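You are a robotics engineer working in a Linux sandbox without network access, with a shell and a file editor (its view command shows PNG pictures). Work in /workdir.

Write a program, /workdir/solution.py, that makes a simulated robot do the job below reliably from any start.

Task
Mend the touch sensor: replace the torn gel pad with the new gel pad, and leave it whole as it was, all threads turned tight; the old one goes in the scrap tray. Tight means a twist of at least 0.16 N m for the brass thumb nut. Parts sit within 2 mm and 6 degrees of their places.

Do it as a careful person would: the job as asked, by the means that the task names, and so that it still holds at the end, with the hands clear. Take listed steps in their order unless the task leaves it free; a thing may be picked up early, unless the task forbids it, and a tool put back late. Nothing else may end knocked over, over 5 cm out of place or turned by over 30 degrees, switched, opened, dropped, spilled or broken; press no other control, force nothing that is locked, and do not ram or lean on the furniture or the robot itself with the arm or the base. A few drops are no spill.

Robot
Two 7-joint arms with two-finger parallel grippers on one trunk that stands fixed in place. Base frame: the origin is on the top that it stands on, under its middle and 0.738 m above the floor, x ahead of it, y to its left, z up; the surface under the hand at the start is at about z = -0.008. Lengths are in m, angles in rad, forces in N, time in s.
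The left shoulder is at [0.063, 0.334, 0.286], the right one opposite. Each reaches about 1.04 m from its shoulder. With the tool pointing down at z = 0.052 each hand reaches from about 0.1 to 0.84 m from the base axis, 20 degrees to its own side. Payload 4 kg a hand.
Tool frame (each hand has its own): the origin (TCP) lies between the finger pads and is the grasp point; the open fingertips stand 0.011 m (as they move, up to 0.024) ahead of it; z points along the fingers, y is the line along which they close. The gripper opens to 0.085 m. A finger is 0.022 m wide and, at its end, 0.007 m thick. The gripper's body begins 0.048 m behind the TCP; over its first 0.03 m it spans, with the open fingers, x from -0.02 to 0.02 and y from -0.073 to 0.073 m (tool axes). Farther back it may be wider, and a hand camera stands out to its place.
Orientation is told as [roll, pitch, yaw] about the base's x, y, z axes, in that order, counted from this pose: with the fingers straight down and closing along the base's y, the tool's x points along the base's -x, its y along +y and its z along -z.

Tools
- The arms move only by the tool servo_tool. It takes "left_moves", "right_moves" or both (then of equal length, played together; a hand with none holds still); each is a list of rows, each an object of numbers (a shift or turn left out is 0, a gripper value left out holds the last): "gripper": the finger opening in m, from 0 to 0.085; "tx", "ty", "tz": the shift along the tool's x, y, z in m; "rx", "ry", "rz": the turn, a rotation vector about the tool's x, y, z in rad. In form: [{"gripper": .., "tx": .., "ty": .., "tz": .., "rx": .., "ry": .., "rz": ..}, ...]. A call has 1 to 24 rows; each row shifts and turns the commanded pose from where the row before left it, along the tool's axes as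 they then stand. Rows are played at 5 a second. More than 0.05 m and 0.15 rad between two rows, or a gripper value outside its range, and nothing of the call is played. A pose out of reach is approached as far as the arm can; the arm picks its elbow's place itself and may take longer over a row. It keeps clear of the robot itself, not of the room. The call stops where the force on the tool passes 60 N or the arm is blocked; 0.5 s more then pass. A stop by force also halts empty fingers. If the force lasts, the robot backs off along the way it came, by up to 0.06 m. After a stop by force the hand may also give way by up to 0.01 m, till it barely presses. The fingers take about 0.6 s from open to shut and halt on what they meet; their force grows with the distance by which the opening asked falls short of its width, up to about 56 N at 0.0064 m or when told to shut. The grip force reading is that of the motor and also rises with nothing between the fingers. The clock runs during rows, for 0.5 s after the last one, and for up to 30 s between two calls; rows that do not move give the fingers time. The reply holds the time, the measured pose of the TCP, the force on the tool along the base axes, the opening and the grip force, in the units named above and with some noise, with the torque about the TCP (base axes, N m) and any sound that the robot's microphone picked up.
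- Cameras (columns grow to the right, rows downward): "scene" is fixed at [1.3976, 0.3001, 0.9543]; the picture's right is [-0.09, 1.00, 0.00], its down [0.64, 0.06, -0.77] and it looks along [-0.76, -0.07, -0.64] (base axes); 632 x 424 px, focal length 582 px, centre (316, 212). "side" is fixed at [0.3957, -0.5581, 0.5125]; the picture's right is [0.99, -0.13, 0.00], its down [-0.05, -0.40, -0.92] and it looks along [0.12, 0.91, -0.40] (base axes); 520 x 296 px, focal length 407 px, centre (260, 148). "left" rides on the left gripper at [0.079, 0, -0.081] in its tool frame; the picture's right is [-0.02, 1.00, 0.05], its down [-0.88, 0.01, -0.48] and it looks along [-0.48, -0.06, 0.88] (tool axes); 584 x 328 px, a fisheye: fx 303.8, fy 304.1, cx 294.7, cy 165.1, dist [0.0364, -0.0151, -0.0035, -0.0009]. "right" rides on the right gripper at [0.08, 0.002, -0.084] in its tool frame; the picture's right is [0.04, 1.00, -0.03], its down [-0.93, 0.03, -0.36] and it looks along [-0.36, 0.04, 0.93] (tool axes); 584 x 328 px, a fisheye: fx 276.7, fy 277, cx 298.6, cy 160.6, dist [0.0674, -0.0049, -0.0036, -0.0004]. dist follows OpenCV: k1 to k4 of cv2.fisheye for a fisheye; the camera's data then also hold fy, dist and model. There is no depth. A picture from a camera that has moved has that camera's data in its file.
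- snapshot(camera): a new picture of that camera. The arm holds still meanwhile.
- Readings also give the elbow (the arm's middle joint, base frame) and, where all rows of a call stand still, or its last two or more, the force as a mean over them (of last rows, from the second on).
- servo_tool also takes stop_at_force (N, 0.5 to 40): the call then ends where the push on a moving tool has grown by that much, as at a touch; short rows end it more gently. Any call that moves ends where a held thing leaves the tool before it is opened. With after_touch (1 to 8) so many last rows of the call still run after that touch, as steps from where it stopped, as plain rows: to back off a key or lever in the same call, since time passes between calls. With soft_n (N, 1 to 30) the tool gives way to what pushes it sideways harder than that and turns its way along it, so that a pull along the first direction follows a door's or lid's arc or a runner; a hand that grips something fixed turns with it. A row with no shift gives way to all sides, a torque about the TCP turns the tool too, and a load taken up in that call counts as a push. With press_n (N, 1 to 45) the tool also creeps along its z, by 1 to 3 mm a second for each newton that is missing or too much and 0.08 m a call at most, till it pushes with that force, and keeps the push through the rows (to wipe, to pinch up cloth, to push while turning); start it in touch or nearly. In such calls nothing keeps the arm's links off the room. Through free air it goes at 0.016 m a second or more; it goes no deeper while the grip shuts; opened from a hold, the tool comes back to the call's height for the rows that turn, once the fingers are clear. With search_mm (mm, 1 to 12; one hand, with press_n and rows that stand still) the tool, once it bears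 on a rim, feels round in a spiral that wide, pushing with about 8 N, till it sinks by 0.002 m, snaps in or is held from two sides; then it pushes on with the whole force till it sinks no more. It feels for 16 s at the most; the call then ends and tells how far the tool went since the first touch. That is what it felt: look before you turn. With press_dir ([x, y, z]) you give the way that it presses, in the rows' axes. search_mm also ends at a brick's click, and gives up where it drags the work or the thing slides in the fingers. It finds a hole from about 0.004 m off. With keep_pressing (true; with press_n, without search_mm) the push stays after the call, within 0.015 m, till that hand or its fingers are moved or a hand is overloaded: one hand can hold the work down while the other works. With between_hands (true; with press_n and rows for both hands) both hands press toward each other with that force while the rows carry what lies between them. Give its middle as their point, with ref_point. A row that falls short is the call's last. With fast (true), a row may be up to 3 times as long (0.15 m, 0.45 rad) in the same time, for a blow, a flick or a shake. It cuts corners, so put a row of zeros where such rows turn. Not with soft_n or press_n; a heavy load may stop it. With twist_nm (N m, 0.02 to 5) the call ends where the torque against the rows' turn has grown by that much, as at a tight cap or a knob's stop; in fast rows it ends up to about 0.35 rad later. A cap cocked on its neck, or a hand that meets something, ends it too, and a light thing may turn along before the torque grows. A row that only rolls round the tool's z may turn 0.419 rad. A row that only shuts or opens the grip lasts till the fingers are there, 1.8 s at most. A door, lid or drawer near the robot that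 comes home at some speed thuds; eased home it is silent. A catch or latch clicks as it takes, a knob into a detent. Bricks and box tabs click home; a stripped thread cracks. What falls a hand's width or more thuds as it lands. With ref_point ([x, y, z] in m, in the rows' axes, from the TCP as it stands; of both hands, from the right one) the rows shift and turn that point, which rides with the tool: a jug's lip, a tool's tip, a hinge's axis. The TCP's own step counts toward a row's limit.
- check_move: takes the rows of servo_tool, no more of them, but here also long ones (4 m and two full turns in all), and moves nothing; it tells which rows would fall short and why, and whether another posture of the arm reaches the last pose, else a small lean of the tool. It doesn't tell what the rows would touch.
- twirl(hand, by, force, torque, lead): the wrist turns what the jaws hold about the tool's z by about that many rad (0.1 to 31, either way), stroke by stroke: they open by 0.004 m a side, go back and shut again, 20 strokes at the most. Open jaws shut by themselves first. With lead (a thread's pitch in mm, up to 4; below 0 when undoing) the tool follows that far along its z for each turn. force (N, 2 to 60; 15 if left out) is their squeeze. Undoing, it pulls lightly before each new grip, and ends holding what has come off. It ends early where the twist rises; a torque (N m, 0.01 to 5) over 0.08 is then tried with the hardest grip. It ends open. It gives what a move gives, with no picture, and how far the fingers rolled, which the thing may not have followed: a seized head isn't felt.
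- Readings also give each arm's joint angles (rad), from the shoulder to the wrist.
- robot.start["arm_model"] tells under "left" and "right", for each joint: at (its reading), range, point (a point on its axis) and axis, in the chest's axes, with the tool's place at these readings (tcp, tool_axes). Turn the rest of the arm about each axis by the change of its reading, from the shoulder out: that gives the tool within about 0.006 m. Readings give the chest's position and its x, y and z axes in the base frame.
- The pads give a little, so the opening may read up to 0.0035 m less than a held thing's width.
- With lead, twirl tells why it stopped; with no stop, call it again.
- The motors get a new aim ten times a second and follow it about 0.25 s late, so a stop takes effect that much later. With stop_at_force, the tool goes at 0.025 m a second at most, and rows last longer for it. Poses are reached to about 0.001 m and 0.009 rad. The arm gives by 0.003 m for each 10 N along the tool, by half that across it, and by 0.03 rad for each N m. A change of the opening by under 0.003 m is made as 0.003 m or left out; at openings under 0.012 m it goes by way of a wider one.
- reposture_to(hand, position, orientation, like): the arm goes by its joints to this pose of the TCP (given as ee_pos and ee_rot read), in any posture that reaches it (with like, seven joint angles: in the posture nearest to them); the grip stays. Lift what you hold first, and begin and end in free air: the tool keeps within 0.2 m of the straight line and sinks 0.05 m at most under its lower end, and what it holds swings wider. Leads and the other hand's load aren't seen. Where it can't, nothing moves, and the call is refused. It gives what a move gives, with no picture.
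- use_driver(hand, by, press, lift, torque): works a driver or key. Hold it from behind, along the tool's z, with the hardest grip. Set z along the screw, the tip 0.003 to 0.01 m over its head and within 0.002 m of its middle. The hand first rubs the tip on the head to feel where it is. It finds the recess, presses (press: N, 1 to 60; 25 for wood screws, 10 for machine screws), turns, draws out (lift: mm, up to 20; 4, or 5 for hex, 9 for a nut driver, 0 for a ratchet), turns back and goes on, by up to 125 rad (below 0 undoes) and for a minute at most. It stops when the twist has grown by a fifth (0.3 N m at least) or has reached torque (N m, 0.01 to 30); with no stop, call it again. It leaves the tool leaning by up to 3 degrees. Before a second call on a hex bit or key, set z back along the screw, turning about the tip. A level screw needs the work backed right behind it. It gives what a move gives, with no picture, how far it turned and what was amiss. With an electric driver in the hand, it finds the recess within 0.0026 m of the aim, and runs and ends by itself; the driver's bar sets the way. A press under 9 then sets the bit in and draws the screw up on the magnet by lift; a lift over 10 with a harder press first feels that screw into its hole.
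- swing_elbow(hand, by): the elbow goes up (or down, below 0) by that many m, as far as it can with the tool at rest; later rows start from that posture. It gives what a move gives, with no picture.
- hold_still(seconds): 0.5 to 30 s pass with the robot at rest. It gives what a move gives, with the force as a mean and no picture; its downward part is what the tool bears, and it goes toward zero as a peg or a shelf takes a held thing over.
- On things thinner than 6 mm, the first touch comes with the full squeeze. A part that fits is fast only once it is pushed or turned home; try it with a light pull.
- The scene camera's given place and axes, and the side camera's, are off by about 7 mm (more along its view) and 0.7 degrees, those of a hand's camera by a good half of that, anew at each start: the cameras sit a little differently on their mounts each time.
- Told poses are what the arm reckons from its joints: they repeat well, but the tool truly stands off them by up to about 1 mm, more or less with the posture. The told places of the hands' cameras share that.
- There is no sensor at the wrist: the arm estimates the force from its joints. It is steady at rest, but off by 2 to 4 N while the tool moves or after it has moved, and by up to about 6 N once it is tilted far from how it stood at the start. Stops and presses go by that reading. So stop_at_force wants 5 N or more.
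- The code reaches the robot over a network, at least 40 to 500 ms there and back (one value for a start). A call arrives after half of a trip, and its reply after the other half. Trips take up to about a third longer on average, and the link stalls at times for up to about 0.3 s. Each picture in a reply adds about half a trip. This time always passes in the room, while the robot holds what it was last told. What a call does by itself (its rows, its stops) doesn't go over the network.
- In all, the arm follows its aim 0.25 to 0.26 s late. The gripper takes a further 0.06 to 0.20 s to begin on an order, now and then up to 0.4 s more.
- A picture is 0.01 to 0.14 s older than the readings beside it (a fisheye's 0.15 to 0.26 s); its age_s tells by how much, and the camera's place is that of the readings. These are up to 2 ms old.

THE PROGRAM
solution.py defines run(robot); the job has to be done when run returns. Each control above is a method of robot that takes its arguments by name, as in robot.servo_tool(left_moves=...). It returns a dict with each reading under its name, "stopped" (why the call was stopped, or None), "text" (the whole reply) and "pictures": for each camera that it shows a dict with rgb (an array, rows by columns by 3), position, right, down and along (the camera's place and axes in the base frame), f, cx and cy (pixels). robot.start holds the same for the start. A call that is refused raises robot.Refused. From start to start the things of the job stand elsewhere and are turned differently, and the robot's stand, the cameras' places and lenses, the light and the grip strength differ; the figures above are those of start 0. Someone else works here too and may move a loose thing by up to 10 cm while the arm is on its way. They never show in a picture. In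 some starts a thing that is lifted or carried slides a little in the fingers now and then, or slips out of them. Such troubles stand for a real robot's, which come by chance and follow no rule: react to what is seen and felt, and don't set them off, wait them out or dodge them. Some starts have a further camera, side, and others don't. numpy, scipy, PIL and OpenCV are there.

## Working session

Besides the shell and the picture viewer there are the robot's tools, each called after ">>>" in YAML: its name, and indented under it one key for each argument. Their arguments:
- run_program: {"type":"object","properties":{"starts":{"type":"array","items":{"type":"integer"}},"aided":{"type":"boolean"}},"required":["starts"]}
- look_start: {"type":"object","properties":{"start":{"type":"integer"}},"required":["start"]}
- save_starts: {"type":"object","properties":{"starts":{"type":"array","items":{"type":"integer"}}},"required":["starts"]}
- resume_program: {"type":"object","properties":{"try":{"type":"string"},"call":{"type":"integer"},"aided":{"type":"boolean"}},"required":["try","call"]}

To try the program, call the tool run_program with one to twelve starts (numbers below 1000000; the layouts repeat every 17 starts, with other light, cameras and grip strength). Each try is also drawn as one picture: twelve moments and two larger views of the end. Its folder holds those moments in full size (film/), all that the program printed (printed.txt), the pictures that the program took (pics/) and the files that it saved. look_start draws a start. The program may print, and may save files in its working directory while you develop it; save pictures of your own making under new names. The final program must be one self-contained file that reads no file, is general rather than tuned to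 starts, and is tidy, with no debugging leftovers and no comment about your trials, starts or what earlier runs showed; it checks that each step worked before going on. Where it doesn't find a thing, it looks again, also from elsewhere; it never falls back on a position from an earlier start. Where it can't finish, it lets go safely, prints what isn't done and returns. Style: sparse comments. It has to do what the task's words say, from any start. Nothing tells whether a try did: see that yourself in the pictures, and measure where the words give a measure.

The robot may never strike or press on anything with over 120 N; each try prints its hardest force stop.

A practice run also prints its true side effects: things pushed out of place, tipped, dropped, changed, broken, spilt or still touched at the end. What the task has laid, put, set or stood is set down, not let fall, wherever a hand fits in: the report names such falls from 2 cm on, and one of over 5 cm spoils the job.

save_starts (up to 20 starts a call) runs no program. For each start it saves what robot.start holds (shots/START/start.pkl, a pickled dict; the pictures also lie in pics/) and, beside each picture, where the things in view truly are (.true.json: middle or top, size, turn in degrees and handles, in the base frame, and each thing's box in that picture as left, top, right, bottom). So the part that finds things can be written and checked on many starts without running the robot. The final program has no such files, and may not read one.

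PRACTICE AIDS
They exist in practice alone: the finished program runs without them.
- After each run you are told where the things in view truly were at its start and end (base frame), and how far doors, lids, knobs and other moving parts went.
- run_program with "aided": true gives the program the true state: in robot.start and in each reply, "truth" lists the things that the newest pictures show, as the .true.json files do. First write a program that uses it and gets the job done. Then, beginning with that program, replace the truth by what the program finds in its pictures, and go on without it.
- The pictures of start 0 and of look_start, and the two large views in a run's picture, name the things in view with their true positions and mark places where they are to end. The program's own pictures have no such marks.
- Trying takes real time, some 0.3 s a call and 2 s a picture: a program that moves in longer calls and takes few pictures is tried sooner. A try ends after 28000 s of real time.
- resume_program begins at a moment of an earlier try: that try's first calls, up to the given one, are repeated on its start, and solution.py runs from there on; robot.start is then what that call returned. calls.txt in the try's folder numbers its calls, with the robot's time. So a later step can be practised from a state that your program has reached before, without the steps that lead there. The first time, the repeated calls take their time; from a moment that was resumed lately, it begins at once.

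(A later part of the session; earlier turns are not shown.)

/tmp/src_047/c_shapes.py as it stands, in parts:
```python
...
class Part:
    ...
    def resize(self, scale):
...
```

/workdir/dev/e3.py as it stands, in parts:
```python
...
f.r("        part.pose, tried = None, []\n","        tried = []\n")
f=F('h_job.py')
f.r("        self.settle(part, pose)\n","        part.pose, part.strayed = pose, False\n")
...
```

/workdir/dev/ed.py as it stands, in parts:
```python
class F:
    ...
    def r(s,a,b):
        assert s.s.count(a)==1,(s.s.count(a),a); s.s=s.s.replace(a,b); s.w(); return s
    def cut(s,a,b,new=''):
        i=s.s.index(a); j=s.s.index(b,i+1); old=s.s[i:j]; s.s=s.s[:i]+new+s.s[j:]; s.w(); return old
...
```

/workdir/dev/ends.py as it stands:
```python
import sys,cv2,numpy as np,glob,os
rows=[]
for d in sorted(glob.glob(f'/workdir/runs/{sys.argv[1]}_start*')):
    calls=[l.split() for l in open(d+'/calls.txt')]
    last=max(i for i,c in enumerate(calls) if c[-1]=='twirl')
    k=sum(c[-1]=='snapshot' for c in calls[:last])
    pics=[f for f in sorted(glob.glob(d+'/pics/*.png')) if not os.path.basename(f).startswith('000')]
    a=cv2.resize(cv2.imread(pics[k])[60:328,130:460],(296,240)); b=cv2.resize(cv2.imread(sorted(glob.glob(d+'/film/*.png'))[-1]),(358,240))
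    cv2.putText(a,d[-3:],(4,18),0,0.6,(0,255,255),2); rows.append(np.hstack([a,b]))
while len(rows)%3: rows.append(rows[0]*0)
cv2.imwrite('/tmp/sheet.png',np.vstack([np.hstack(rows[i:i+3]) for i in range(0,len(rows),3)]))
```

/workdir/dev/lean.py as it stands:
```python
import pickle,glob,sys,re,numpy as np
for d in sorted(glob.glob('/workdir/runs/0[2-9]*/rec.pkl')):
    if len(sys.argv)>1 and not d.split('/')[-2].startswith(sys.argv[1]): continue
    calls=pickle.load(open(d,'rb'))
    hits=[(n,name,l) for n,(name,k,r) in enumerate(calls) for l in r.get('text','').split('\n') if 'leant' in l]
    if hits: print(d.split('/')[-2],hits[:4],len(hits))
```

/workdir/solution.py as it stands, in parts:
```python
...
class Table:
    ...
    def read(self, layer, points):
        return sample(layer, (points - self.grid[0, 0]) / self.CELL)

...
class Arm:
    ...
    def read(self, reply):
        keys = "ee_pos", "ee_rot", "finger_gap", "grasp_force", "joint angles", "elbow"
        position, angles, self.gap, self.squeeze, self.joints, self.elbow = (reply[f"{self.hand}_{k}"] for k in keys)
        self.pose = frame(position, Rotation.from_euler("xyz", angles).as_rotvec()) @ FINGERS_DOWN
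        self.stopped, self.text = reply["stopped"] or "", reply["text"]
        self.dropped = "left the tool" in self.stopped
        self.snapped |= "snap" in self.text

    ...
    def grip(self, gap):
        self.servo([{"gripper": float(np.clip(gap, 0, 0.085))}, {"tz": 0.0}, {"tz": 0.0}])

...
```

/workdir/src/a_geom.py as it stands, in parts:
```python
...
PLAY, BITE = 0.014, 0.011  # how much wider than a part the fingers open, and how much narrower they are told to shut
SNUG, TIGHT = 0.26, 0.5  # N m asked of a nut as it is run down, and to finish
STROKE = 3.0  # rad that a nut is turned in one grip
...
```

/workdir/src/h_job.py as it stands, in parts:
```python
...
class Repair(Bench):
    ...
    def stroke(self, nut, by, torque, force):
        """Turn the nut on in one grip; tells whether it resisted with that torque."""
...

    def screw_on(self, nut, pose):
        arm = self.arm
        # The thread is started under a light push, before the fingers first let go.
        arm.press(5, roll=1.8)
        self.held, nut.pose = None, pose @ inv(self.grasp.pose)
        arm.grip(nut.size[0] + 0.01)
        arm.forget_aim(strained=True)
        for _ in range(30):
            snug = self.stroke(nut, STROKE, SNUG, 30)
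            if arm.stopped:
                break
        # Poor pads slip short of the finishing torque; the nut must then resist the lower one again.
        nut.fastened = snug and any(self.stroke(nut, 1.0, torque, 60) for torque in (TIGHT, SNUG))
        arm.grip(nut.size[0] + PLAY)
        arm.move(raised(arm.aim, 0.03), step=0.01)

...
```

```bash
cd /workdir; for s in 226 239 241 242 244 245 246 247 248 249 250 251; do echo == $s; grep "twirl" runs/051_start$s/log.txt | grep -B1 "'by': 1.0" | sed -e "s/.*'by'/by/" | cut -c1-190; done; python3 dev/elb3.py 051; python3 dev/lean.py 051; python3 dev/ends.py 051; grep -il "crack" runs/051_*/calls.txt runs/051_*/log.txt
```

```text
== 226
by: 3.0, 'lead': 1.0, 'torque': 0.26, 'force': 30} [0.4747 0.3149 0.1006] 0.0335 the twist at the wrist rose to the torque asked for : 1.222 | 
by: 1.0, 'lead': 1.0, 'torque': 0.5, 'force': 60} [0.4744 0.3149 0.1007] 0.0328  : 0.995 | 
by: 1.0, 'lead': 1.0, 'torque': 0.26, 'force': 60} [0.4746 0.3147 0.1005] 0.0328 the twist at the wrist rose to the torque asked for : 0.017 | 
--
by: 3.0, 'lead': 1.0, 'torque': 0.26, 'force': 30} [0.419  0.2559 0.1003] 0.0335 the twist at the wrist rose to the torque asked for : 0.035 | 
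by: 1.0, 'lead': 1.0, 'torque': 0.5, 'force': 60} [0.4197 0.256  0.1006] 0.0340  : 0.995 | 
by: 1.0, 'lead': 1.0, 'torque': 0.26, 'force': 60} [0.4191 0.2554 0.1009] 0.0335 the twist at the wrist rose to the torque asked for : 0.017 | 
== 239
by: 3.0, 'lead': 1.0, 'torque': 0.26, 'force': 30} [0.5809 0.3305 0.1007] 0.0338 the twist at the wrist rose to the torque asked for : 2.374 | 
by: 1.0, 'lead': 1.0, 'torque': 0.5, 'force': 60} [0.5814 0.3302 0.1013] 0.0334 the twist at the wrist rose to the torque asked for : 0.209 | 
--
by: 3.0, 'lead': 1.0, 'torque': 0.26, 'force': 30} [0.5268 0.2695 0.1006] 0.0334 the twist at the wrist rose to the torque asked for : 2.391 | 
by: 1.0, 'lead': 1.0, 'torque': 0.5, 'force': 60} [0.5269 0.2702 0.1006] 0.0327 the twist at the wrist rose to the torque asked for : 0.017 | 
== 241
by: 3.0, 'lead': 1.0, 'torque': 0.26, 'force': 30} [0.6175 0.3236 0.0919] 0.0307 the twist at the wrist rose to the torque asked for : 2.391 | 
by: 1.0, 'lead': 1.0, 'torque': 0.5, 'force': 60} [0.6173 0.3235 0.0917] 0.0299 the twist at the wrist rose to the torque asked for : 0.017 | 
--
by: 3.0, 'lead': 1.0, 'torque': 0.26, 'force': 30} [0.5605 0.2747 0.0911] 0.0313 the twist at the wrist rose to the torque asked for : 2.391 | 
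by: 1.0, 'lead': 1.0, 'torque': 0.5, 'force': 60} [0.5605 0.2741 0.0923] 0.0299  : 0.995 | 
by: 1.0, 'lead': 1.0, 'torque': 0.26, 'force': 60} [0.5612 0.2743 0.0921] 0.0307 the twist at the wrist rose to the torque asked for : 0.0 | st
== 242
by: 3.0, 'lead': 1.0, 'torque': 0.26, 'force': 30} [0.5111 0.332  0.092 ] 0.0314 the twist at the wrist rose to the torque asked for : 2.391 | 
by: 1.0, 'lead': 1.0, 'torque': 0.5, 'force': 60} [0.5117 0.332  0.0926] 0.0314  : 0.995 | 
by: 1.0, 'lead': 1.0, 'torque': 0.26, 'force': 60} [0.5115 0.3319 0.0933] 0.0307 the twist at the wrist rose to the torque asked for : 0.017 | 
--
by: 3.0, 'lead': 1.0, 'torque': 0.26, 'force': 30} [0.4591 0.2779 0.0925] 0.0314 the twist at the wrist rose to the torque asked for : 2.391 | 
by: 1.0, 'lead': 1.0, 'torque': 0.5, 'force': 60} [0.4595 0.2778 0.0925] 0.0314  : 0.995 | 
by: 1.0, 'lead': 1.0, 'torque': 0.26, 'force': 60} [0.4597 0.2782 0.0928] 0.0314 the twist at the wrist rose to the torque asked for : 0.035 | 
== 244
by: 3.0, 'lead': 1.0, 'torque': 0.26, 'force': 30} [0.569  0.2614 0.0951] 0.0304 the twist at the wrist rose to the torque asked for : 0.192 | 
by: 1.0, 'lead': 1.0, 'torque': 0.5, 'force': 60} [0.5683 0.2605 0.0951] 0.0304 the twist at the wrist rose to the torque asked for : 0.349 | 
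--
by: 3.0, 'lead': 1.0, 'torque': 0.26, 'force': 30} [0.5129 0.2122 0.0942] 0.0300 the twist at the wrist rose to the torque asked for : 0.209 | 
by: 1.0, 'lead': 1.0, 'torque': 0.5, 'force': 60} [0.5132 0.2126 0.0946] 0.0296 the twist at the wrist rose to the torque asked for : 0.175 | 
== 245
by: 3.0, 'lead': 1.0, 'torque': 0.26, 'force': 30} [0.5458 0.3007 0.1053] 0.0345 the twist at the wrist rose to the torque asked for : 1.606 | 
by: 1.0, 'lead': 1.0, 'torque': 0.5, 'force': 60} [0.5465 0.3013 0.106 ] 0.0345  : 0.995 | 
by: 1.0, 'lead': 1.0, 'torque': 0.26, 'force': 60} [0.5457 0.3004 0.106 ] 0.0345 the twist at the wrist rose to the torque asked for : 0.803 | 
--
by: 3.0, 'lead': 1.0, 'torque': 0.26, 'force': 30} [0.4938 0.2349 0.1056] 0.0345 the twist at the wrist rose to the torque asked for : 1.798 | 
by: 1.0, 'lead': 1.0, 'torque': 0.5, 'force': 60} [0.4942 0.2354 0.1056] 0.0345  : 0.995 | 
by: 1.0, 'lead': 1.0, 'torque': 0.26, 'force': 60} [0.494  0.2351 0.107 ] 0.0345 the twist at the wrist rose to the torque asked for : 0.017 | 
== 246
by: 3.0, 'lead': 1.0, 'torque': 0.26, 'force': 30} [0.57   0.4511 0.0984] 0.0320 the twist at the wrist rose to the torque asked for : 2.217 | 
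by: 1.0, 'lead': 1.0, 'torque': 0.5, 'force': 60} [0.5704 0.4506 0.0984] 0.0317 the twist at the wrist rose to the torque asked for : 0.017 | 
--
by: 3.0, 'lead': 1.0, 'torque': 0.26, 'force': 30} [0.5214 0.3912 0.0987] 0.0317 the twist at the wrist rose to the torque asked for : 2.217 | 
by: 1.0, 'lead': 1.0, 'torque': 0.5, 'force': 60} [0.5217 0.3912 0.0984] 0.0317 the twist at the wrist rose to the torque asked for : 0.017 | 
== 247
by: 3.0, 'lead': 1.0, 'torque': 0.26, 'force': 30} [0.6795 0.3695 0.0912] 0.0312 the twist at the wrist rose to the torque asked for : 0.017 | 
by: 1.0, 'lead': 1.0, 'torque': 0.5, 'force': 60} [0.6791 0.3692 0.0916] 0.0312  : 0.995 | 
by: 1.0, 'lead': 1.0, 'torque': 0.26, 'force': 60} [0.6796 0.3681 0.092 ] 0.0312 the twist at the wrist rose to the torque asked for : 0.017 | 
--
by: 3.0, 'lead': 1.0, 'torque': 0.26, 'force': 30} [0.622  0.3191 0.0912] 0.0312 the twist at the wrist rose to the torque asked for : 0.209 | 
by: 1.0, 'lead': 1.0, 'torque': 0.5, 'force': 60} [0.6221 0.32   0.0918] 0.0316  : 0.995 | 
by: 1.0, 'lead': 1.0, 'torque': 0.26, 'force': 60} [0.6219 0.319  0.0921] 0.0312 the twist at the wrist rose to the torque asked for : 0.279 | 
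== 248
by: 3.0, 'lead': 1.0, 'torque': 0.26, 'force': 30} [0.6021 0.4502 0.1063] 0.0347 the twist at the wrist rose to the torque asked for : 0.367 | 
by: 1.0, 'lead': 1.0, 'torque': 0.5, 'force': 60} [0.6022 0.4501 0.106 ] 0.0354  : 0.995 | 
by: 1.0, 'lead': 1.0, 'torque': 0.26, 'force': 60} [0.6022 0.4491 0.1067] 0.0347 the twist at the wrist rose to the torque asked for : 0.017 | 
--
by: 3.0, 'lead': 1.0, 'torque': 0.26, 'force': 30} [0.5495 0.3824 0.1061] 0.0360 the twist at the wrist rose to the torque asked for : 0.436 | 
by: 1.0, 'lead': 1.0, 'torque': 0.5, 'force': 60} [0.5496 0.3822 0.1064] 0.0343  : 0.995 | 
by: 1.0, 'lead': 1.0, 'torque': 0.26, 'force': 60} [0.5493 0.3817 0.106 ] 0.0347 the twist at the wrist rose to the torque asked for : 0.017 | 
== 249
by: 3.0, 'lead': 1.0, 'torque': 0.26, 'force': 30} [ 0.3093 -0.4206  0.0998] 0.0312 the twist at the wrist rose to the torque asked for : 1.99 | s
by: 1.0, 'lead': 1.0, 'torque': 0.5, 'force': 60} [ 0.3103 -0.4206  0.1006] 0.0312 the twist at the wrist rose to the torque asked for : 0.175 | 
--
by: 3.0, 'lead': 1.0, 'torque': 0.26, 'force': 30} [ 0.3628 -0.4758  0.0999] 0.0312 the twist at the wrist rose to the torque asked for : 2.094 | 
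by: 1.0, 'lead': 1.0, 'torque': 0.5, 'force': 60} [ 0.3629 -0.4764  0.1001] 0.0312 the twist at the wrist rose to the torque asked for : 0.017 | 
== 250
by: 3.0, 'lead': 1.0, 'torque': 0.26, 'force': 30} [0.6304 0.3162 0.1044] 0.0350 the twist at the wrist rose to the torque asked for : 1.606 | 
by: 1.0, 'lead': 1.0, 'torque': 0.5, 'force': 60} [0.6302 0.3161 0.1042] 0.0350 the twist at the wrist rose to the torque asked for : 0.628 | 
--
by: 3.0, 'lead': 1.0, 'torque': 0.26, 'force': 30} [0.5642 0.2604 0.1044] 0.0350 the twist at the wrist rose to the torque asked for : 1.606 | 
by: 1.0, 'lead': 1.0, 'torque': 0.5, 'force': 60} [0.5646 0.2604 0.1041] 0.0353  : 0.995 | 
by: 1.0, 'lead': 1.0, 'torque': 0.26, 'force': 60} [0.5642 0.2607 0.1053] 0.0353 the twist at the wrist rose to the torque asked for : 0.017 | 
== 251
by: 3.0, 'lead': 1.0, 'torque': 0.26, 'force': 30} [0.639  0.4166 0.1065] 0.0353 the twist at the wrist rose to the torque asked for : 2.391 | 
by: 1.0, 'lead': 1.0, 'torque': 0.5, 'force': 60} [0.639  0.4165 0.107 ] 0.0353 the twist at the wrist rose to the torque asked for : 0.017 | 
--
by: 3.0, 'lead': 1.0, 'torque': 0.26, 'force': 30} [0.5787 0.3553 0.1073] 0.0356 the twist at the wrist rose to the torque asked for : 2.391 | 
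by: 1.0, 'lead': 1.0, 'torque': 0.5, 'force': 60} [0.5785 0.3555 0.1062] 0.0353 the twist at the wrist rose to the torque asked for : 0.663 | 
48
051_start226       349 from -1.50 rolled 1.22 strokes 3 to -0.01 back -0.08pi j7 -0.02 sw -0.03 total 43.2 t 14 the twist at the wri
051_start226       353 from -1.50 rolled 0.02 strokes 2 to -1.49 back 0.00pi j7 -1.19 sw 0.19 total 1.0 t 12 the twist at the wri
051_start226       425 from -1.50 rolled 0.04 strokes 2 to -1.22 back -0.08pi j7 -1.01 sw 0.11 total 45.1 t 12 the twist at the wri
051_start226       429 from -1.51 rolled 0.02 strokes 2 to -1.21 back -0.09pi j7 -1.00 sw 0.11 total 1.0 t 13 the twist at the wri
051_start239       324 from -1.49 rolled 2.37 strokes 3 to 0.02 back 0.27pi j7 0.02 sw -0.03 total 29.4 t 17 the twist at the wri
051_start239       326 from -1.50 rolled 0.21 strokes 2 to -1.13 back -0.05pi j7 -0.93 sw 0.18 total 0.2 t 14 the twist at the wri
051_start239       379 from -1.50 rolled 2.39 strokes 3 to 0.02 back 0.28pi j7 -0.01 sw -0.04 total 29.4 t 17 the twist at the wri
051_start239       381 from -1.51 rolled 0.02 strokes 2 to -1.23 back -0.08pi j7 -1.01 sw 0.16 total 0.0 t 13 the twist at the wri
051_start241       330 from -1.50 rolled 2.39 strokes 3 to 0.47 back 0.13pi j7 0.39 sw -0.11 total 32.4 t 17 the twist at the wri
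051_start241       332 from -1.50 rolled 0.02 strokes 2 to -1.18 back -0.10pi j7 -0.98 sw 0.20 total 0.0 t 13 the twist at the wri
051_start241       387 from -1.50 rolled 2.39 strokes 3 to 0.42 back 0.15pi j7 0.33 sw -0.11 total 32.4 t 17 the twist at the wri
051_start241       391 from -1.50 rolled 0.00 strokes 2 to -1.51 back 0.00pi j7 -1.23 sw 0.23 total 1.0 t 12 the twist at the wri
051_start242       350 from -1.50 rolled 2.39 strokes 3 to 0.26 back 0.20pi j7 0.20 sw -0.06 total 41.4 t 17 the twist at the wri
051_start242       354 from -1.51 rolled 0.02 strokes 2 to -1.48 back -0.00pi j7 -1.17 sw 0.22 total 1.0 t 12 the twist at the wri
051_start242       421 from -1.50 rolled 2.39 strokes 3 to 0.27 back 0.20pi j7 0.18 sw -0.08 total 41.4 t 17 the twist at the wri
051_start242       425 from -1.50 rolled 0.04 strokes 2 to -1.38 back -0.03pi j7 -1.10 sw 0.16 total 1.0 t 12 the twist at the wri
051_start244       329 from -1.50 rolled 0.19 strokes 2 to -1.18 back -0.04pi j7 -0.98 sw 0.17 total 33.2 t 12 the twist at the wri
051_start244       331 from -1.50 rolled 0.35 strokes 2 to -0.95 back -0.06pi j7 -0.80 sw 0.13 total 0.3 t 14 the twist at the wri
051_start244       390 from -1.51 rolled 0.21 strokes 2 to -1.16 back -0.04pi j7 -0.97 sw 0.14 total 33.2 t 12 the twist at the wri
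051_start244       392 from -1.50 rolled 0.17 strokes 2 to -1.19 back -0.04pi j7 -0.99 sw 0.14 total 0.2 t 13 the twist at the wri
051_start245       383 from -1.50 rolled 1.61 strokes 3 to -0.56 back 0.21pi j7 -0.46 sw 0.06 total 43.6 t 16 the twist at the wri
051_start245       387 from -1.50 rolled 0.80 strokes 2 to -0.99 back 0.09pi j7 -0.81 sw 0.14 total 1.8 t 16 the twist at the wri
051_start245       457 from -1.50 rolled 1.80 strokes 3 to -0.63 back 0.29pi j7 -0.55 sw 0.05 total 43.8 t 16 the twist at the wri
051_start245       461 from -1.51 rolled 0.02 strokes 2 to -1.45 back -0.01pi j7 -1.21 sw 0.17 total 1.0 t 12 the twist at the wri
051_start246       344 from -1.50 rolled 2.22 strokes 3 to 0.14 back 0.18pi j7 0.15 sw -0.01 total 41.2 t 17 the twist at the wri
051_start246       346 from -1.51 rolled 0.02 strokes 2 to -1.31 back -0.06pi j7 -1.04 sw 0.26 total 0.0 t 13 the twist at the wri
051_start246       411 from -1.50 rolled 2.22 strokes 3 to 0.16 back 0.18pi j7 0.16 sw -0.03 total 41.2 t 17 the twist at the wri
051_start246       413 from -1.50 rolled 0.02 strokes 2 to -1.46 back -0.01pi j7 -1.14 sw 0.24 total 0.0 t 12 the twist at the wri
051_start247       411 from -1.50 rolled 0.02 strokes 2 to -1.46 back -0.01pi j7 -1.27 sw 0.26 total 42.0 t 11 the twist at the wri
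051_start247       415 from -1.50 rolled 0.02 strokes 2 to -1.46 back -0.01pi j7 -1.27 sw 0.25 total 1.0 t 12 the twist at the wri
051_start247       485 from -1.50 rolled 0.21 strokes 2 to -1.24 back -0.02pi j7 -1.03 sw 0.21 total 42.2 t 12 the twist at the wri
051_start247       489 from -1.50 rolled 0.28 strokes 2 to -1.18 back -0.01pi j7 -0.98 sw 0.20 total 1.3 t 13 the twist at the wri
051_start248       333 from -1.50 rolled 0.37 strokes 2 to -1.02 back -0.04pi j7 -0.83 sw 0.20 total 36.4 t 12 the twist at the wri
051_start248       337 from -1.50 rolled 0.02 strokes 2 to -1.40 back -0.03pi j7 -1.15 sw 0.27 total 1.0 t 12 the twist at the wri
051_start248       399 from -1.49 rolled 0.44 strokes 2 to -0.97 back -0.03pi j7 -0.77 sw 0.16 total 36.5 t 13 the twist at the wri
051_start248       403 from -1.50 rolled 0.02 strokes 2 to -1.25 back -0.07pi j7 -1.00 sw 0.21 total 1.0 t 13 the twist at the wri
051_start249       357 from -1.50 rolled 1.99 strokes 3 to -0.46 back 0.30pi j7 0.45 sw 0.02 total 29.0 t 16 the twist at the wri
051_start249       359 from -1.51 rolled 0.17 strokes 2 to -1.13 back -0.06pi j7 1.00 sw 0.08 total 0.2 t 13 the twist at the wri
051_start249       412 from -1.49 rolled 2.09 strokes 3 to -0.23 back 0.26pi j7 0.28 sw -0.01 total 29.1 t 16 the twist at the wri
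051_start249       414 from -1.50 rolled 0.02 strokes 2 to -1.45 back -0.01pi j7 1.25 sw 0.14 total 0.0 t 12 the twist at the wri
051_start250       350 from -1.51 rolled 1.61 strokes 3 to -0.74 back 0.27pi j7 -0.62 sw 0.12 total 40.6 t 15 the twist at the wri
051_start250       352 from -1.51 rolled 0.63 strokes 2 to -0.66 back -0.07pi j7 -0.56 sw 0.10 total 0.6 t 16 the twist at the wri
051_start250       416 from -1.50 rolled 1.61 strokes 3 to -0.79 back 0.28pi j7 -0.66 sw 0.10 total 40.6 t 16 the twist at the wri
051_start250       420 from -1.51 rolled 0.02 strokes 2 to -1.47 back -0.00pi j7 -1.23 sw 0.21 total 1.0 t 12 the twist at the wri
051_start251       339 from -1.50 rolled 2.39 strokes 3 to 0.09 back 0.26pi j7 0.10 sw -0.03 total 35.4 t 16 the twist at the wri
051_start251       341 from -1.50 rolled 0.02 strokes 2 to -1.28 back -0.06pi j7 -1.08 sw 0.24 total 0.0 t 13 the twist at the wri
051_start251       400 from -1.50 rolled 2.39 strokes 3 to 0.15 back 0.24pi j7 0.13 sw -0.04 total 35.4 t 16 the twist at the wri
051_start251       402 from -1.50 rolled 0.66 strokes 2 to -1.39 back 0.18pi j7 -1.14 sw 0.23 total 0.7 t 15 the twist at the wri
[(np.float64(0.71), 0.59, np.float64(-3.72), '051_start226', 138), (np.float64(0.73), 0.58, np.float64(-3.71), '051_start245', 104), (np.float64(0.75), 0.6, np.float64(2.37), '051_start249', 106), (np.float64(0.83), 0.56, np.float64(-3.87), '051_start242', 106), (np.float64(0.84), 0.57, np.float64(-3.98), '051_start226', 108), (np.float64(1.23), 0.5, np.float64(1.86), '051_start249', 130), (np.float64(1.25), 0.5, np.float64(1.86), '051_start249', 135), (np.float64(1.28), 0.49, np.float64(1.86), '051_start249', 128)]
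```

```bash
cd /workdir/dev; cat > /tmp/e2.py <<'EOF'
from ed import F
F('a_geom.py').r('SNUG, TIGHT = 0.26, 0.5  # N m asked of a nut as it is run down, and to finish',
 'ENOUGH, SNUG, TIGHT = 0.18, 0.26, 0.5  # N m asked of a nut: at the least, as it is run down, and to finish')
f=F('h_job.py')
f.r('''    def screw_on(self, nut, pose):
        arm = self.arm
''','''    def screw_on(self, nut, pose):
        arm, snug = self.arm, False
''')
f.cut('''        for _ in range(30):
            snug =''','        arm.grip(nut.size[0] + PLAY)\n','''        # Poor pads slip short of the higher torques; the nut must then resist a lower one twice running.
        for torque in 22 * [SNUG] + 8 * [ENOUGH]:
            was_snug, snug = snug, self.stroke(nut, STROKE, torque, 30)
            nut.fastened = snug and (was_snug or self.stroke(nut, 1.0, TIGHT, 60))
            if arm.stopped:
                break
''')
EOF
PYTHONPATH=. python3 /tmp/e2.py; cd ..; sed -n 250,280p src/h_job.py; python3 dev/build.py final; python3 dev/lint.py; awk 'length>120' solution.py; grep -n "note(\|open(\|pickle" solution.py; cp solution.py /tmp/final_052.py; rm -rf /tmp/src_052; cp -r src /tmp/src_052; python3 -c "import ast;ast.parse(open('solution.py').read())"
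```

```text
        raise Trouble("it did not come off its stud")

    def stroke(self, nut, by, torque, force):
        """Turn the nut on in one grip; tells whether it resisted with that torque."""
        arm = self.arm
        # Single strokes keep the wrist off the end of its range, where the elbow would swing down.
        wound_back = arm.bearing(nut.seat[:3, 3]) + np.pi + STROKE / 2
        arm.move(*arm.sweep(*(self.over_stud(nut, yaw, 7.5 * MM) for yaw in (yaw_of(arm.pose), wound_back))))
        arm.twirl(by=by, lead=1.0, torque=torque, force=force)
        return "twist" in arm.stopped

    def screw_on(self, nut, pose):
        arm, snug = self.arm, False
        # The thread is started under a light push, before the fingers first let go.
        arm.press(5, roll=1.8)
        self.held, nut.pose = None, pose @ inv(self.grasp.pose)
        arm.grip(nut.size[0] + 0.01)
        arm.forget_aim(strained=True)
        # Poor pads slip short of the higher torques; the nut must then resist a lower one twice running.
        for torque in 22 * [SNUG] + 8 * [ENOUGH]:
            was_snug, snug = snug, self.stroke(nut, STROKE, torque, 30)
            nut.fastened = snug and (was_snug or self.stroke(nut, 1.0, TIGHT, 60))
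            if arm.stopped:
                break
        arm.grip(nut.size[0] + PLAY)
        arm.move(raised(arm.aim, 0.03), step=0.01)

    # ------------------------------------------------------------ the steps

    def free_hand(self):
        """Set down whatever is still held, and rise."""
1779 lines
```

View /tmp/sheet.png

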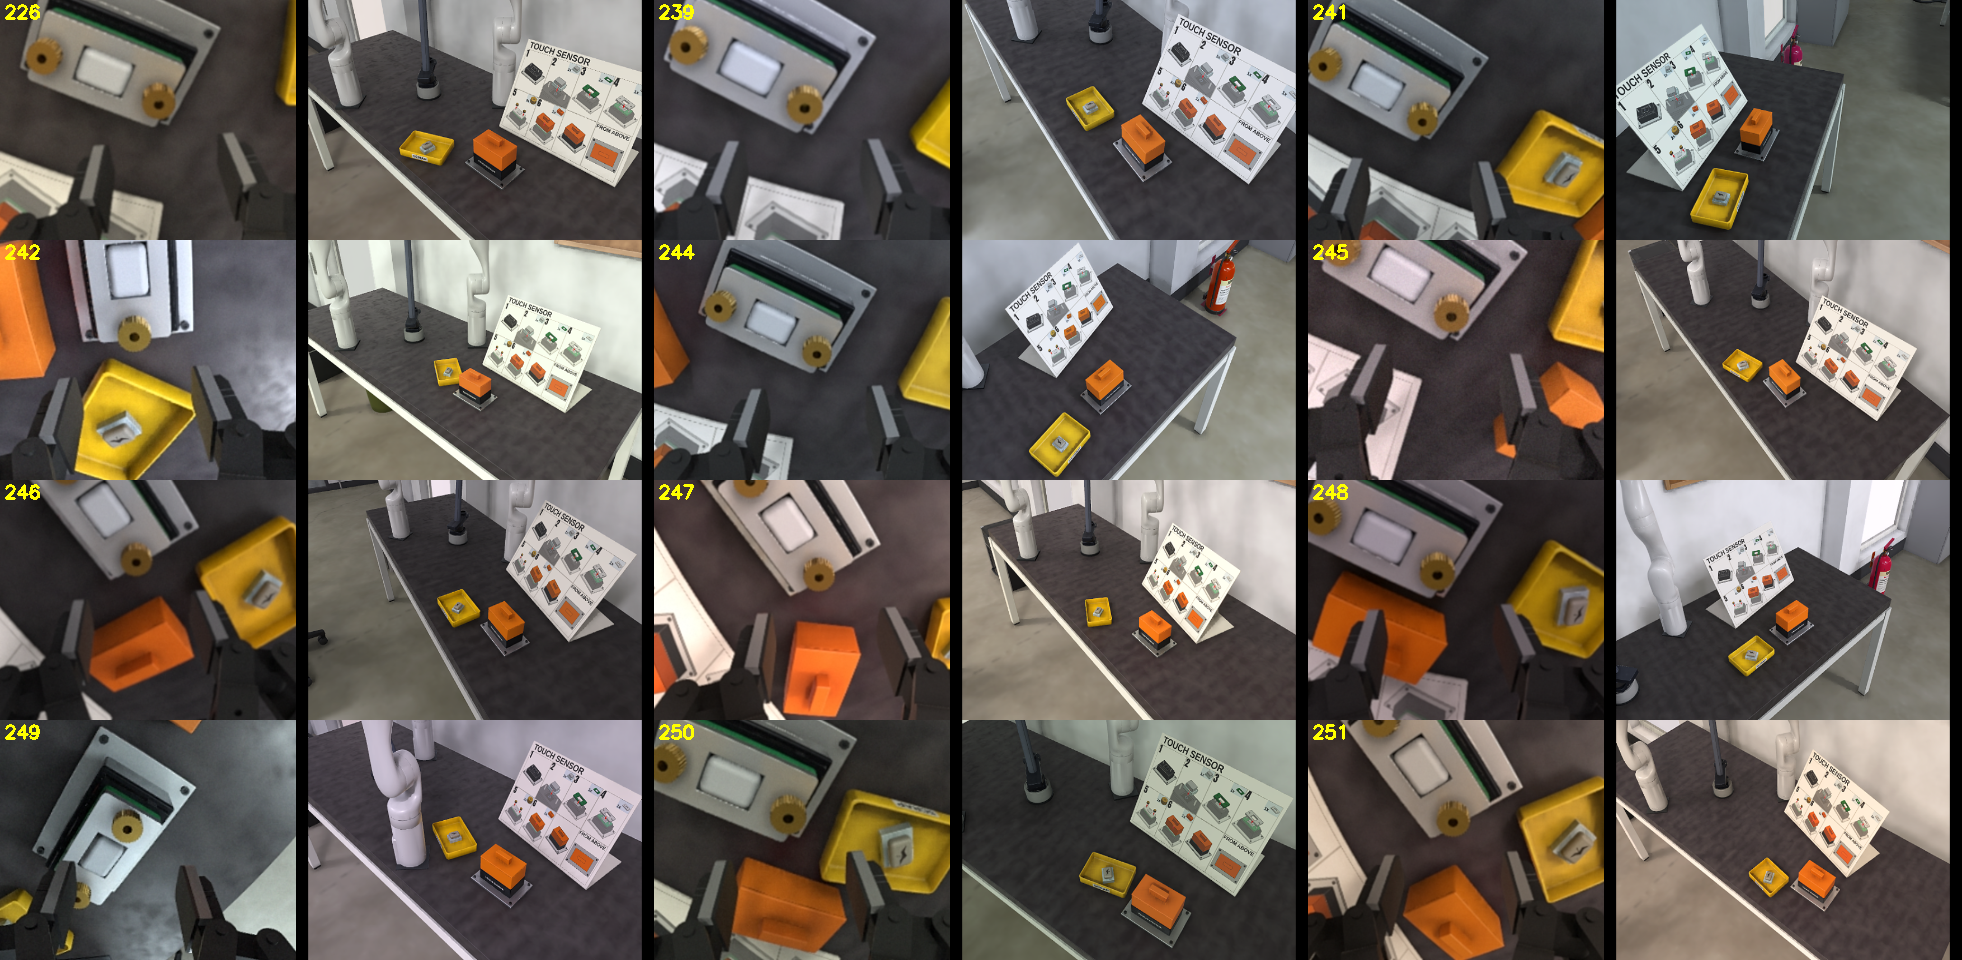

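>>> run_program:
  starts: [252,253,254,255,256,257,258,259,260,261,262,263]

```text
start 252: the program ran to its end; ended at 1587 s after 482 calls; force stops 0; side effects: none; picture: runs/052_start252/film.png
truly, at the start (base frame, m): new gel pad middle [0.716, 0.314, 0.009], turned -67.0 degrees; dust hood middle [0.514, 0.247, 0.078], turned 45.0 degrees; scrap tray top [0.32, 0.104, 0.0], turned 7.0 degrees; leaflet middle [0.435, 0.506, 0.122], turned 59.0 degrees; scrap tray middle [0.32, 0.104, 0.011], turned 7.0 degrees
truly, at the end (base frame, m): new gel pad middle [0.514, 0.247, 0.062], turned 45.0 degrees; dust hood middle [0.514, 0.247, 0.078], turned 45.0 degrees; torn gel pad middle [0.319, 0.104, 0.013], turned -53.0 degrees; scrap tray top [0.32, 0.104, 0.0], turned 7.0 degrees
first thumb nut: the fingers missed it
The sensor is mended, and the torn pad is in the scrap tray.

start 253: the program ran to its end; ended at 1703 s after 652 calls; force stops 0; side effects: none; picture: runs/052_start253/film.png
truly, at the start (base frame, m): new gel pad middle [0.107, 0.212, 0.004], turned -75.0 degrees; dust hood middle [0.144, 0.065, 0.077], turned 96.0 degrees; scrap tray top [0.216, -0.158, -0.005], turned 95.0 degrees
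truly, at the end (base frame, m): new gel pad middle [0.144, 0.065, 0.06], turned -83.0 degrees; dust hood middle [0.144, 0.065, 0.077], turned 96.0 degrees; torn gel pad middle [0.215, -0.159, 0.008], turned 34.0 degrees; scrap tray top [0.216, -0.158, -0.005], turned 95.0 degrees
first thumb nut: it is not seen where it should be
first thumb nut: its place is out of reach
The sensor is mended, and the torn pad is in the scrap tray.

start 254: the program ran to its end; ended at 1522 s after 451 calls; force stops 0; side effects: none; picture: runs/052_start254/film.png
truly, at the start (base frame, m): new gel pad middle [0.666, 0.185, 0.009], turned -118.0 degrees; dust hood middle [0.615, 0.3, 0.076], turned 42.0 degrees; scrap tray top [0.473, 0.06, 0.001], turned -2.0 degrees; leaflet middle [0.403, 0.456, 0.131], turned 58.0 degrees; scrap tray middle [0.473, 0.06, 0.011], turned -2.0 degrees
truly, at the end (base frame, m): new gel pad middle [0.616, 0.3, 0.06], turned -138.0 degrees; dust hood middle [0.615, 0.3, 0.076], turned 41.0 degrees; torn gel pad middle [0.473, 0.062, 0.013], turned -32.0 degrees; scrap tray top [0.473, 0.06, 0.001], turned -2.0 degrees
The sensor is mended, and the torn pad is in the scrap tray.

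start 255: the program ran to its end; ended at 1632 s after 466 calls; force stops 0; side effects: none; picture: runs/052_start255/film.png
truly, at the start (base frame, m): new gel pad middle [0.598, 0.289, 0.004], turned -59.0 degrees; dust hood middle [0.498, 0.207, 0.074], turned 40.0 degrees; scrap tray top [0.275, 0.183, -0.004], turned 34.0 degrees; leaflet middle [0.444, 0.464, 0.121], turned 38.0 degrees; scrap tray middle [0.275, 0.183, 0.007], turned 34.0 degrees
truly, at the end (base frame, m): new gel pad middle [0.498, 0.207, 0.057], turned 40.0 degrees; dust hood middle [0.498, 0.207, 0.074], turned 40.0 degrees; torn gel pad middle [0.274, 0.185, 0.008], turned -26.0 degrees; scrap tray top [0.275, 0.183, -0.004], turned 34.0 degrees
The sensor is mended, and the torn pad is in the scrap tray.

start 256: the program ran to its end; ended at 1311 s after 468 calls; force stops 0; side effects: none; picture: runs/052_start256/film.png
truly, at the start (base frame, m): new gel pad middle [0.652, 0.484, 0.007], turned 101.0 degrees; dust hood middle [0.554, 0.3, 0.078], turned 48.0 degrees; scrap tray top [0.421, 0.086, -0.002], turned 47.0 degrees; leaflet middle [0.385, 0.497, 0.132], turned 57.0 degrees; scrap tray middle [0.421, 0.086, 0.008], turned 47.0 degrees
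truly, at the end (base frame, m): new gel pad middle [0.554, 0.301, 0.061], turned 48.0 degrees; dust hood middle [0.554, 0.3, 0.078], turned 48.0 degrees; torn gel pad middle [0.421, 0.087, 0.011], turned -43.0 degrees; scrap tray top [0.421, 0.086, -0.002], turned 47.0 degrees
new gel pad: the fingers missed it
The sensor is mended, and the torn pad is in the scrap tray.

start 257: the program ran to its end; ended at 1397 s after 441 calls; force stops 0; side effects: none; picture: runs/052_start257/film.png
truly, at the start (base frame, m): new gel pad middle [0.054, 0.07, 0.01], turned -155.0 degrees; dust hood middle [0.162, -0.005, 0.079], turned 130.0 degrees; scrap tray top [0.271, -0.175, 0.001], turned 157.0 degrees; scrap tray middle [0.271, -0.175, 0.011], turned 157.0 degrees
truly, at the end (base frame, m): new gel pad middle [0.162, -0.006, 0.063], turned -51.0 degrees; dust hood middle [0.162, -0.005, 0.079], turned 129.0 degrees; torn gel pad middle [0.272, -0.176, 0.014], turned 37.0 degrees; scrap tray top [0.271, -0.175, 0.001], turned 157.0 degrees
The sensor is mended, and the torn pad is in the scrap tray.

start 258: the program ran to its end; ended at 1371 s after 464 calls; force stops 0; side effects: none; picture: runs/052_start258/film.png
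truly, at the start (base frame, m): new gel pad middle [0.745, 0.341, 0.003], turned 66.0 degrees; dust hood middle [0.59, 0.299, 0.068], turned 41.0 degrees; scrap tray top [0.405, 0.148, -0.004], turned 48.0 degrees; leaflet middle [0.419, 0.45, 0.131], turned 41.0 degrees; scrap tray middle [0.405, 0.148, 0.007], turned 48.0 degrees
truly, at the end (base frame, m): new gel pad middle [0.59, 0.299, 0.053], turned 40.0 degrees; dust hood middle [0.59, 0.299, 0.068], turned 41.0 degrees; torn gel pad middle [0.404, 0.147, 0.008], turned -42.0 degrees; scrap tray top [0.405, 0.148, -0.004], turned 48.0 degrees
new gel pad: the fingers missed it
The sensor is mended, and the torn pad is in the scrap tray.

start 259: the program ran to its end; ended at 1629 s after 504 calls; force stops 0; side effects: none; picture: runs/052_start259/film.png
truly, at the start (base frame, m): new gel pad middle [0.601, 0.404, 0.004], turned 54.0 degrees; dust hood middle [0.486, 0.305, 0.068], turned 46.0 degrees; scrap tray top [0.331, 0.193, -0.004], turned 11.0 degrees; leaflet middle [0.362, 0.569, 0.131], turned 41.0 degrees; scrap tray middle [0.331, 0.193, 0.007], turned 11.0 degrees
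truly, at the end (base frame, m): new gel pad middle [0.486, 0.305, 0.053], turned 46.0 degrees; dust hood middle [0.486, 0.305, 0.068], turned 46.0 degrees; torn gel pad middle [0.331, 0.193, 0.008], turned -19.0 degrees; scrap tray top [0.331, 0.193, -0.004], turned 11.0 degrees
clamp plate: the fingers missed it
clamp plate: stopped in row 3 (left hand): the held thing left the tool; the commanded pose is now the measured one
The sensor is mended, and the torn pad is in the scrap tray.

start 260: the program ran to its end; ended at 1971 s after 579 calls; force stops 0; side effects: none; picture: runs/052_start260/film.png
truly, at the start (base frame, m): new gel pad middle [0.549, 0.465, 0.006], turned 112.0 degrees; dust hood middle [0.447, 0.285, 0.076], turned 47.0 degrees; scrap tray top [0.368, 0.054, -0.002], turned 71.0 degrees; leaflet middle [0.304, 0.542, 0.135], turned 49.0 degrees; scrap tray middle [0.368, 0.054, 0.008], turned 71.0 degrees
truly, at the end (base frame, m): new gel pad middle [0.446, 0.285, 0.06], turned -133.0 degrees; dust hood middle [0.447, 0.285, 0.076], turned 47.0 degrees; torn gel pad middle [0.368, 0.053, 0.01], turned -49.0 degrees; scrap tray top [0.369, 0.054, -0.002], turned 71.0 degrees
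dust hood: the fingers missed it
dust hood: stopped in row 4 (left hand): the held thing left the tool; the commanded pose is now the measured one
dust hood: stopped in row 4 (left hand): the held thing left the tool; the commanded pose is now the measured one
dust hood: stopped in row 3 (left hand): the held thing left the tool; the commanded pose is now the measured one
dust hood: it did not go on
The sensor is mended, and the torn pad is in the scrap tray.

start 261: the program ran to its end; ended at 1342 s after 427 calls; force stops 0; side effects: none; picture: runs/052_start261/film.png
truly, at the start (base frame, m): new gel pad middle [0.672, 0.23, 0.006], turned -131.0 degrees; dust hood middle [0.542, 0.237, 0.07], turned 41.0 degrees; scrap tray top [0.397, 0.063, -0.001], turned 49.0 degrees; leaflet middle [0.4, 0.517, 0.119], turned 56.0 degrees; scrap tray middle [0.397, 0.063, 0.009], turned 49.0 degrees
truly, at the end (base frame, m): new gel pad middle [0.542, 0.237, 0.055], turned -139.0 degrees; dust hood middle [0.542, 0.237, 0.07], turned 41.0 degrees; torn gel pad middle [0.397, 0.063, 0.01], turned -40.0 degrees; scrap tray top [0.397, 0.063, -0.001], turned 49.0 degrees
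The sensor is mended, and the torn pad is in the scrap tray.

start 262: the program ran to its end; ended at 1570 s after 485 calls; force stops 0; side effects: none; picture: runs/052_start262/film.png
truly, at the start (base frame, m): new gel pad middle [0.622, 0.4, 0.01], turned 143.0 degrees; dust hood middle [0.52, 0.268, 0.083], turned 52.0 degrees; scrap tray top [0.458, 0.053, 0.001], turned 71.0 degrees; scrap tray middle [0.458, 0.053, 0.011], turned 71.0 degrees; leaflet middle [0.387, 0.527, 0.137], turned 61.0 degrees
truly, at the end (base frame, m): new gel pad middle [0.52, 0.268, 0.066], turned -129.0 degrees; dust hood middle [0.52, 0.268, 0.084], turned 51.0 degrees; torn gel pad middle [0.458, 0.054, 0.014], turned -49.0 degrees; scrap tray top [0.458, 0.053, 0.001], turned 71.0 degrees
second thumb nut: the fingers missed it
The sensor is mended, and the torn pad is in the scrap tray.

start 263: the program ran to its end; ended at 1510 s after 451 calls; force stops 0; side effects: none; picture: runs/052_start263/film.png
truly, at the start (base frame, m): new gel pad middle [0.727, 0.504, 0.007], turned -15.0 degrees; dust hood middle [0.547, 0.422, 0.074], turned 51.0 degrees; scrap tray top [0.492, 0.221, -0.001], turned 50.0 degrees; leaflet middle [0.264, 0.556, 0.139], turned 44.0 degrees; scrap tray middle [0.492, 0.221, 0.009], turned 50.0 degrees
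truly, at the end (base frame, m): new gel pad middle [0.547, 0.422, 0.058], turned 51.0 degrees; dust hood middle [0.547, 0.422, 0.074], turned 51.0 degrees; torn gel pad middle [0.493, 0.221, 0.011], turned -10.0 degrees; scrap tray top [0.492, 0.221, -0.001], turned 50.0 degrees
The sensor is mended, and the torn pad is in the scrap tray.
```

```bash
cd /workdir; python3 dev/ends.py 052; ls runs/052_start260 | head -20; ls runs/052_start260/pics | wc -l; head -5 runs/052_start260/calls.txt | cut -c1-300; grep -n "left the tool" runs/052_start260/calls.txt | cut -c1-250; grep -n "twirl" runs/052_start260/calls.txt | tail -5 | cut -c1-300; cmp solution.py /tmp/final_052.py
```

```text
calls.txt
film
film.png
pics
printed.txt
solution.py
142
1 1.4 s servo_tool
2 8.9 s reposture_to
3 10.4 s servo_tool
4 18.6 s reposture_to
5 19.0 s check_move
413:413 1575.0 s twirl
416:416 1591.6 s twirl
419:419 1608.2 s twirl
422:422 1629.5 s twirl
424:424 1645.8 s twirl
```

View /workdir/runs/052_start260/film.png

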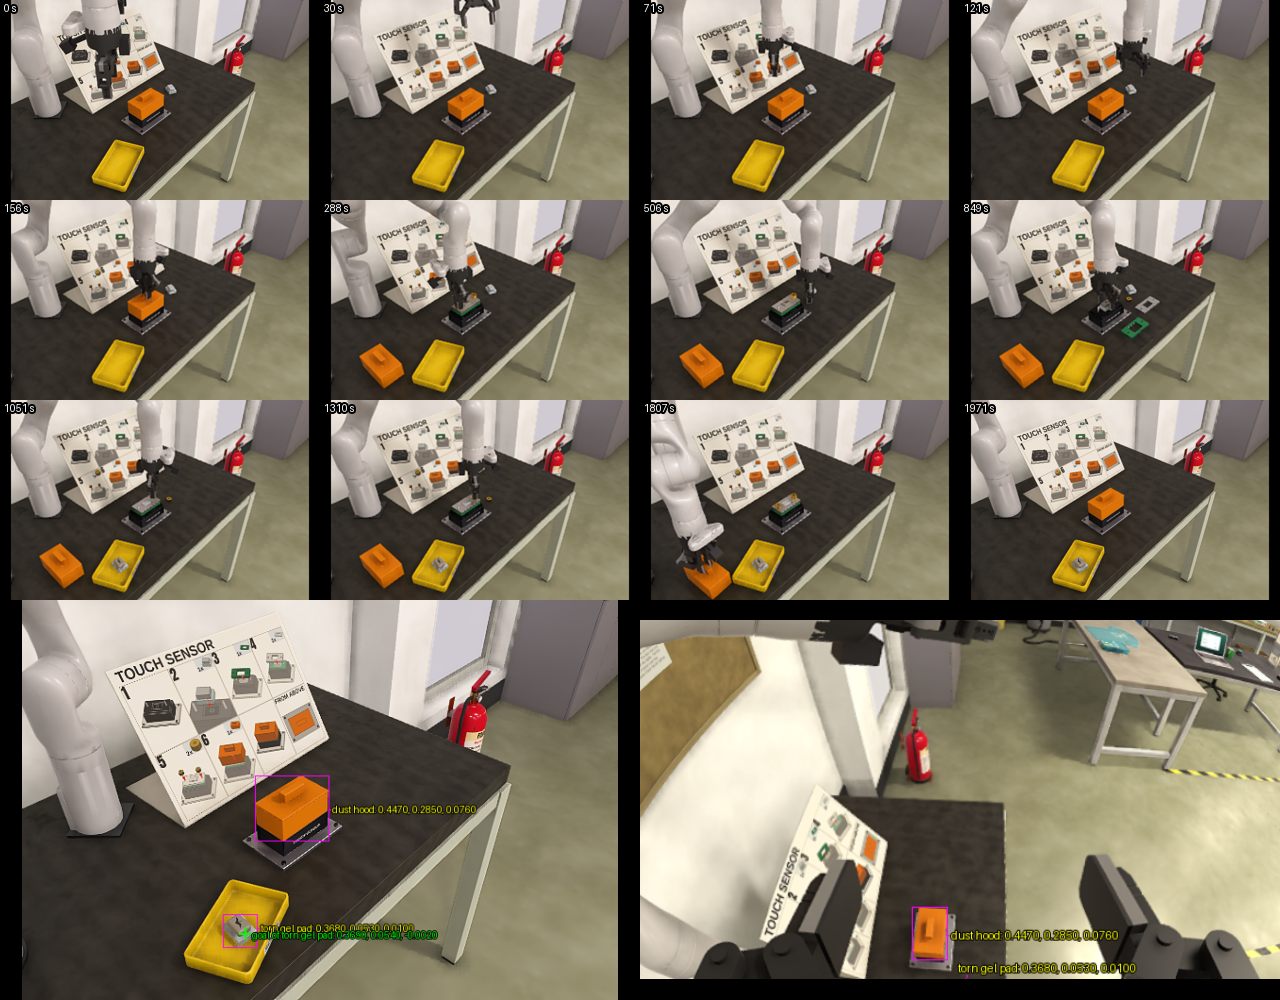

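```bash
cd /workdir; sed -n '424,580p' runs/052_start260/calls.txt | grep -v check_move | awk '{printf "%s:%s:%s ", $1,$2,substr($4,1,5)}'; echo; ls runs/052_start260/pics | grep png | tail -32; python3 - <<'EOF'
import glob,cv2,numpy as np,os
fs=sorted(glob.glob('/workdir/runs/052_start260/pics/*.png'))[-28:]
ims=[]
for f in fs:
    im=cv2.resize(cv2.imread(f),(480,270)); cv2.putText(im,os.path.basename(f),(4,16),0,0.55,(0,255,255),2); ims.append(im)
while len(ims)%4: ims.append(ims[0]*0)
cv2.imwrite('/tmp/h260.png',np.vstack([np.hstack(ims[i:i+4]) for i in range(0,len(ims),4)]))
EOF
```

```text
424:1645.8:twirl 425:1647.7:servo 426:1649.2:servo 428:1653.3:servo 429:1655.0:servo 430:1655.3:snaps 434:1659.7:servo 435:1661.4:servo 436:1661.8:snaps 437:1664.1:servo 438:1667.2:servo 439:1669.0:servo 440:1670.7:servo 441:1672.3:servo 443:1676.5:servo 444:1678.1:servo 445:1678.5:snaps 447:1685.1:servo 448:1686.8:servo 449:1687.1:snaps 451:1695.4:servo 452:1697.0:servo 453:1697.4:snaps 455:1713.1:servo 456:1713.5:snaps 458:1720.0:servo 459:1721.7:servo 460:1722.1:snaps 464:1730.1:servo 465:1730.5:snaps 466:1732.8:servo 467:1735.9:servo 468:1737.8:servo 469:1739.5:servo 470:1741.4:servo 471:1743.1:servo 473:1747.2:servo 474:1748.9:servo 475:1749.2:snaps 477:1755.7:servo 478:1757.4:servo 479:1757.7:snaps 483:1765.2:servo 484:1765.6:snaps 485:1767.7:servo 486:1770.6:servo 487:1772.5:servo 488:1774.1:servo 489:1775.8:servo 490:1777.5:servo 492:1781.6:servo 493:1783.3:servo 494:1783.6:snaps 496:1790.1:servo 497:1791.8:servo 498:1792.1:snaps 502:1800.3:servo 503:1800.6:snaps 504:1802.8:servo 505:1805.8:servo 506:1807.5:servo 507:1809.1:servo 508:1810.7:servo 509:1812.4:servo 511:1816.5:servo 512:1818.2:servo 513:1818.5:snaps 515:1825.1:servo 516:1826.7:servo 517:1827.1:snaps 521:1835.0:servo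 522:1835.3:snaps 523:1837.5:servo 524:1840.3:servo 525:1842.2:servo 526:1843.6:servo 528:1848.5:servo 529:1850.7:servo 530:1851.1:snaps 531:1857.0:servo 532:1860.3:servo 533:1862.0:servo 534:1879.5:servo 535:1883.5:servo 537:1887.5:servo 538:1889.2:servo 539:1892.8:servo 540:1896.2:servo 541:1897.7:servo 542:1898.1:snaps 543:1900.0:servo 544:1901.9:servo 546:1905.6:servo 547:1905.9:snaps 549:1911.9:servo 550:1913.3:swing 551:1915.0:servo 552:1915.3:snaps 556:1923.9:servo 557:1925.5:servo 558:1925.9:snaps 559:1928.2:servo 560:1931.1:servo 561:1933.0:servo 562:1934.6:servo 564:1938.6:servo 565:1940.2:servo 566:1940.6:snaps 567:1946.5:servo 568:1950.5:servo 569:1953.0:servo 570:1955.4:servo 571:1957.3:servo 572:1959.3:servo 574:1961.4:servo 575:1961.8:snaps 576:1963.7:servo 577:1965.3:servo 578:1967.4:servo 579:1971.0:repos 
307_left.png
316_left.png
322_left.png
329_left.png
337_left.png
400_left.png
406_left.png
414_left.png
476_left.png
482_left.png
491_left.png
495_left.png
499_left.png
502_left.png
507_left.png
512_left.png
522_left.png
526_left.png
531_left.png
541_left.png
545_left.png
550_left.png
561_left.png
565_left.png
570_left.png
578_left.png
590_left.png
596_left.png
601_left.png
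607_left.png
615_left.png
624_left.png
```

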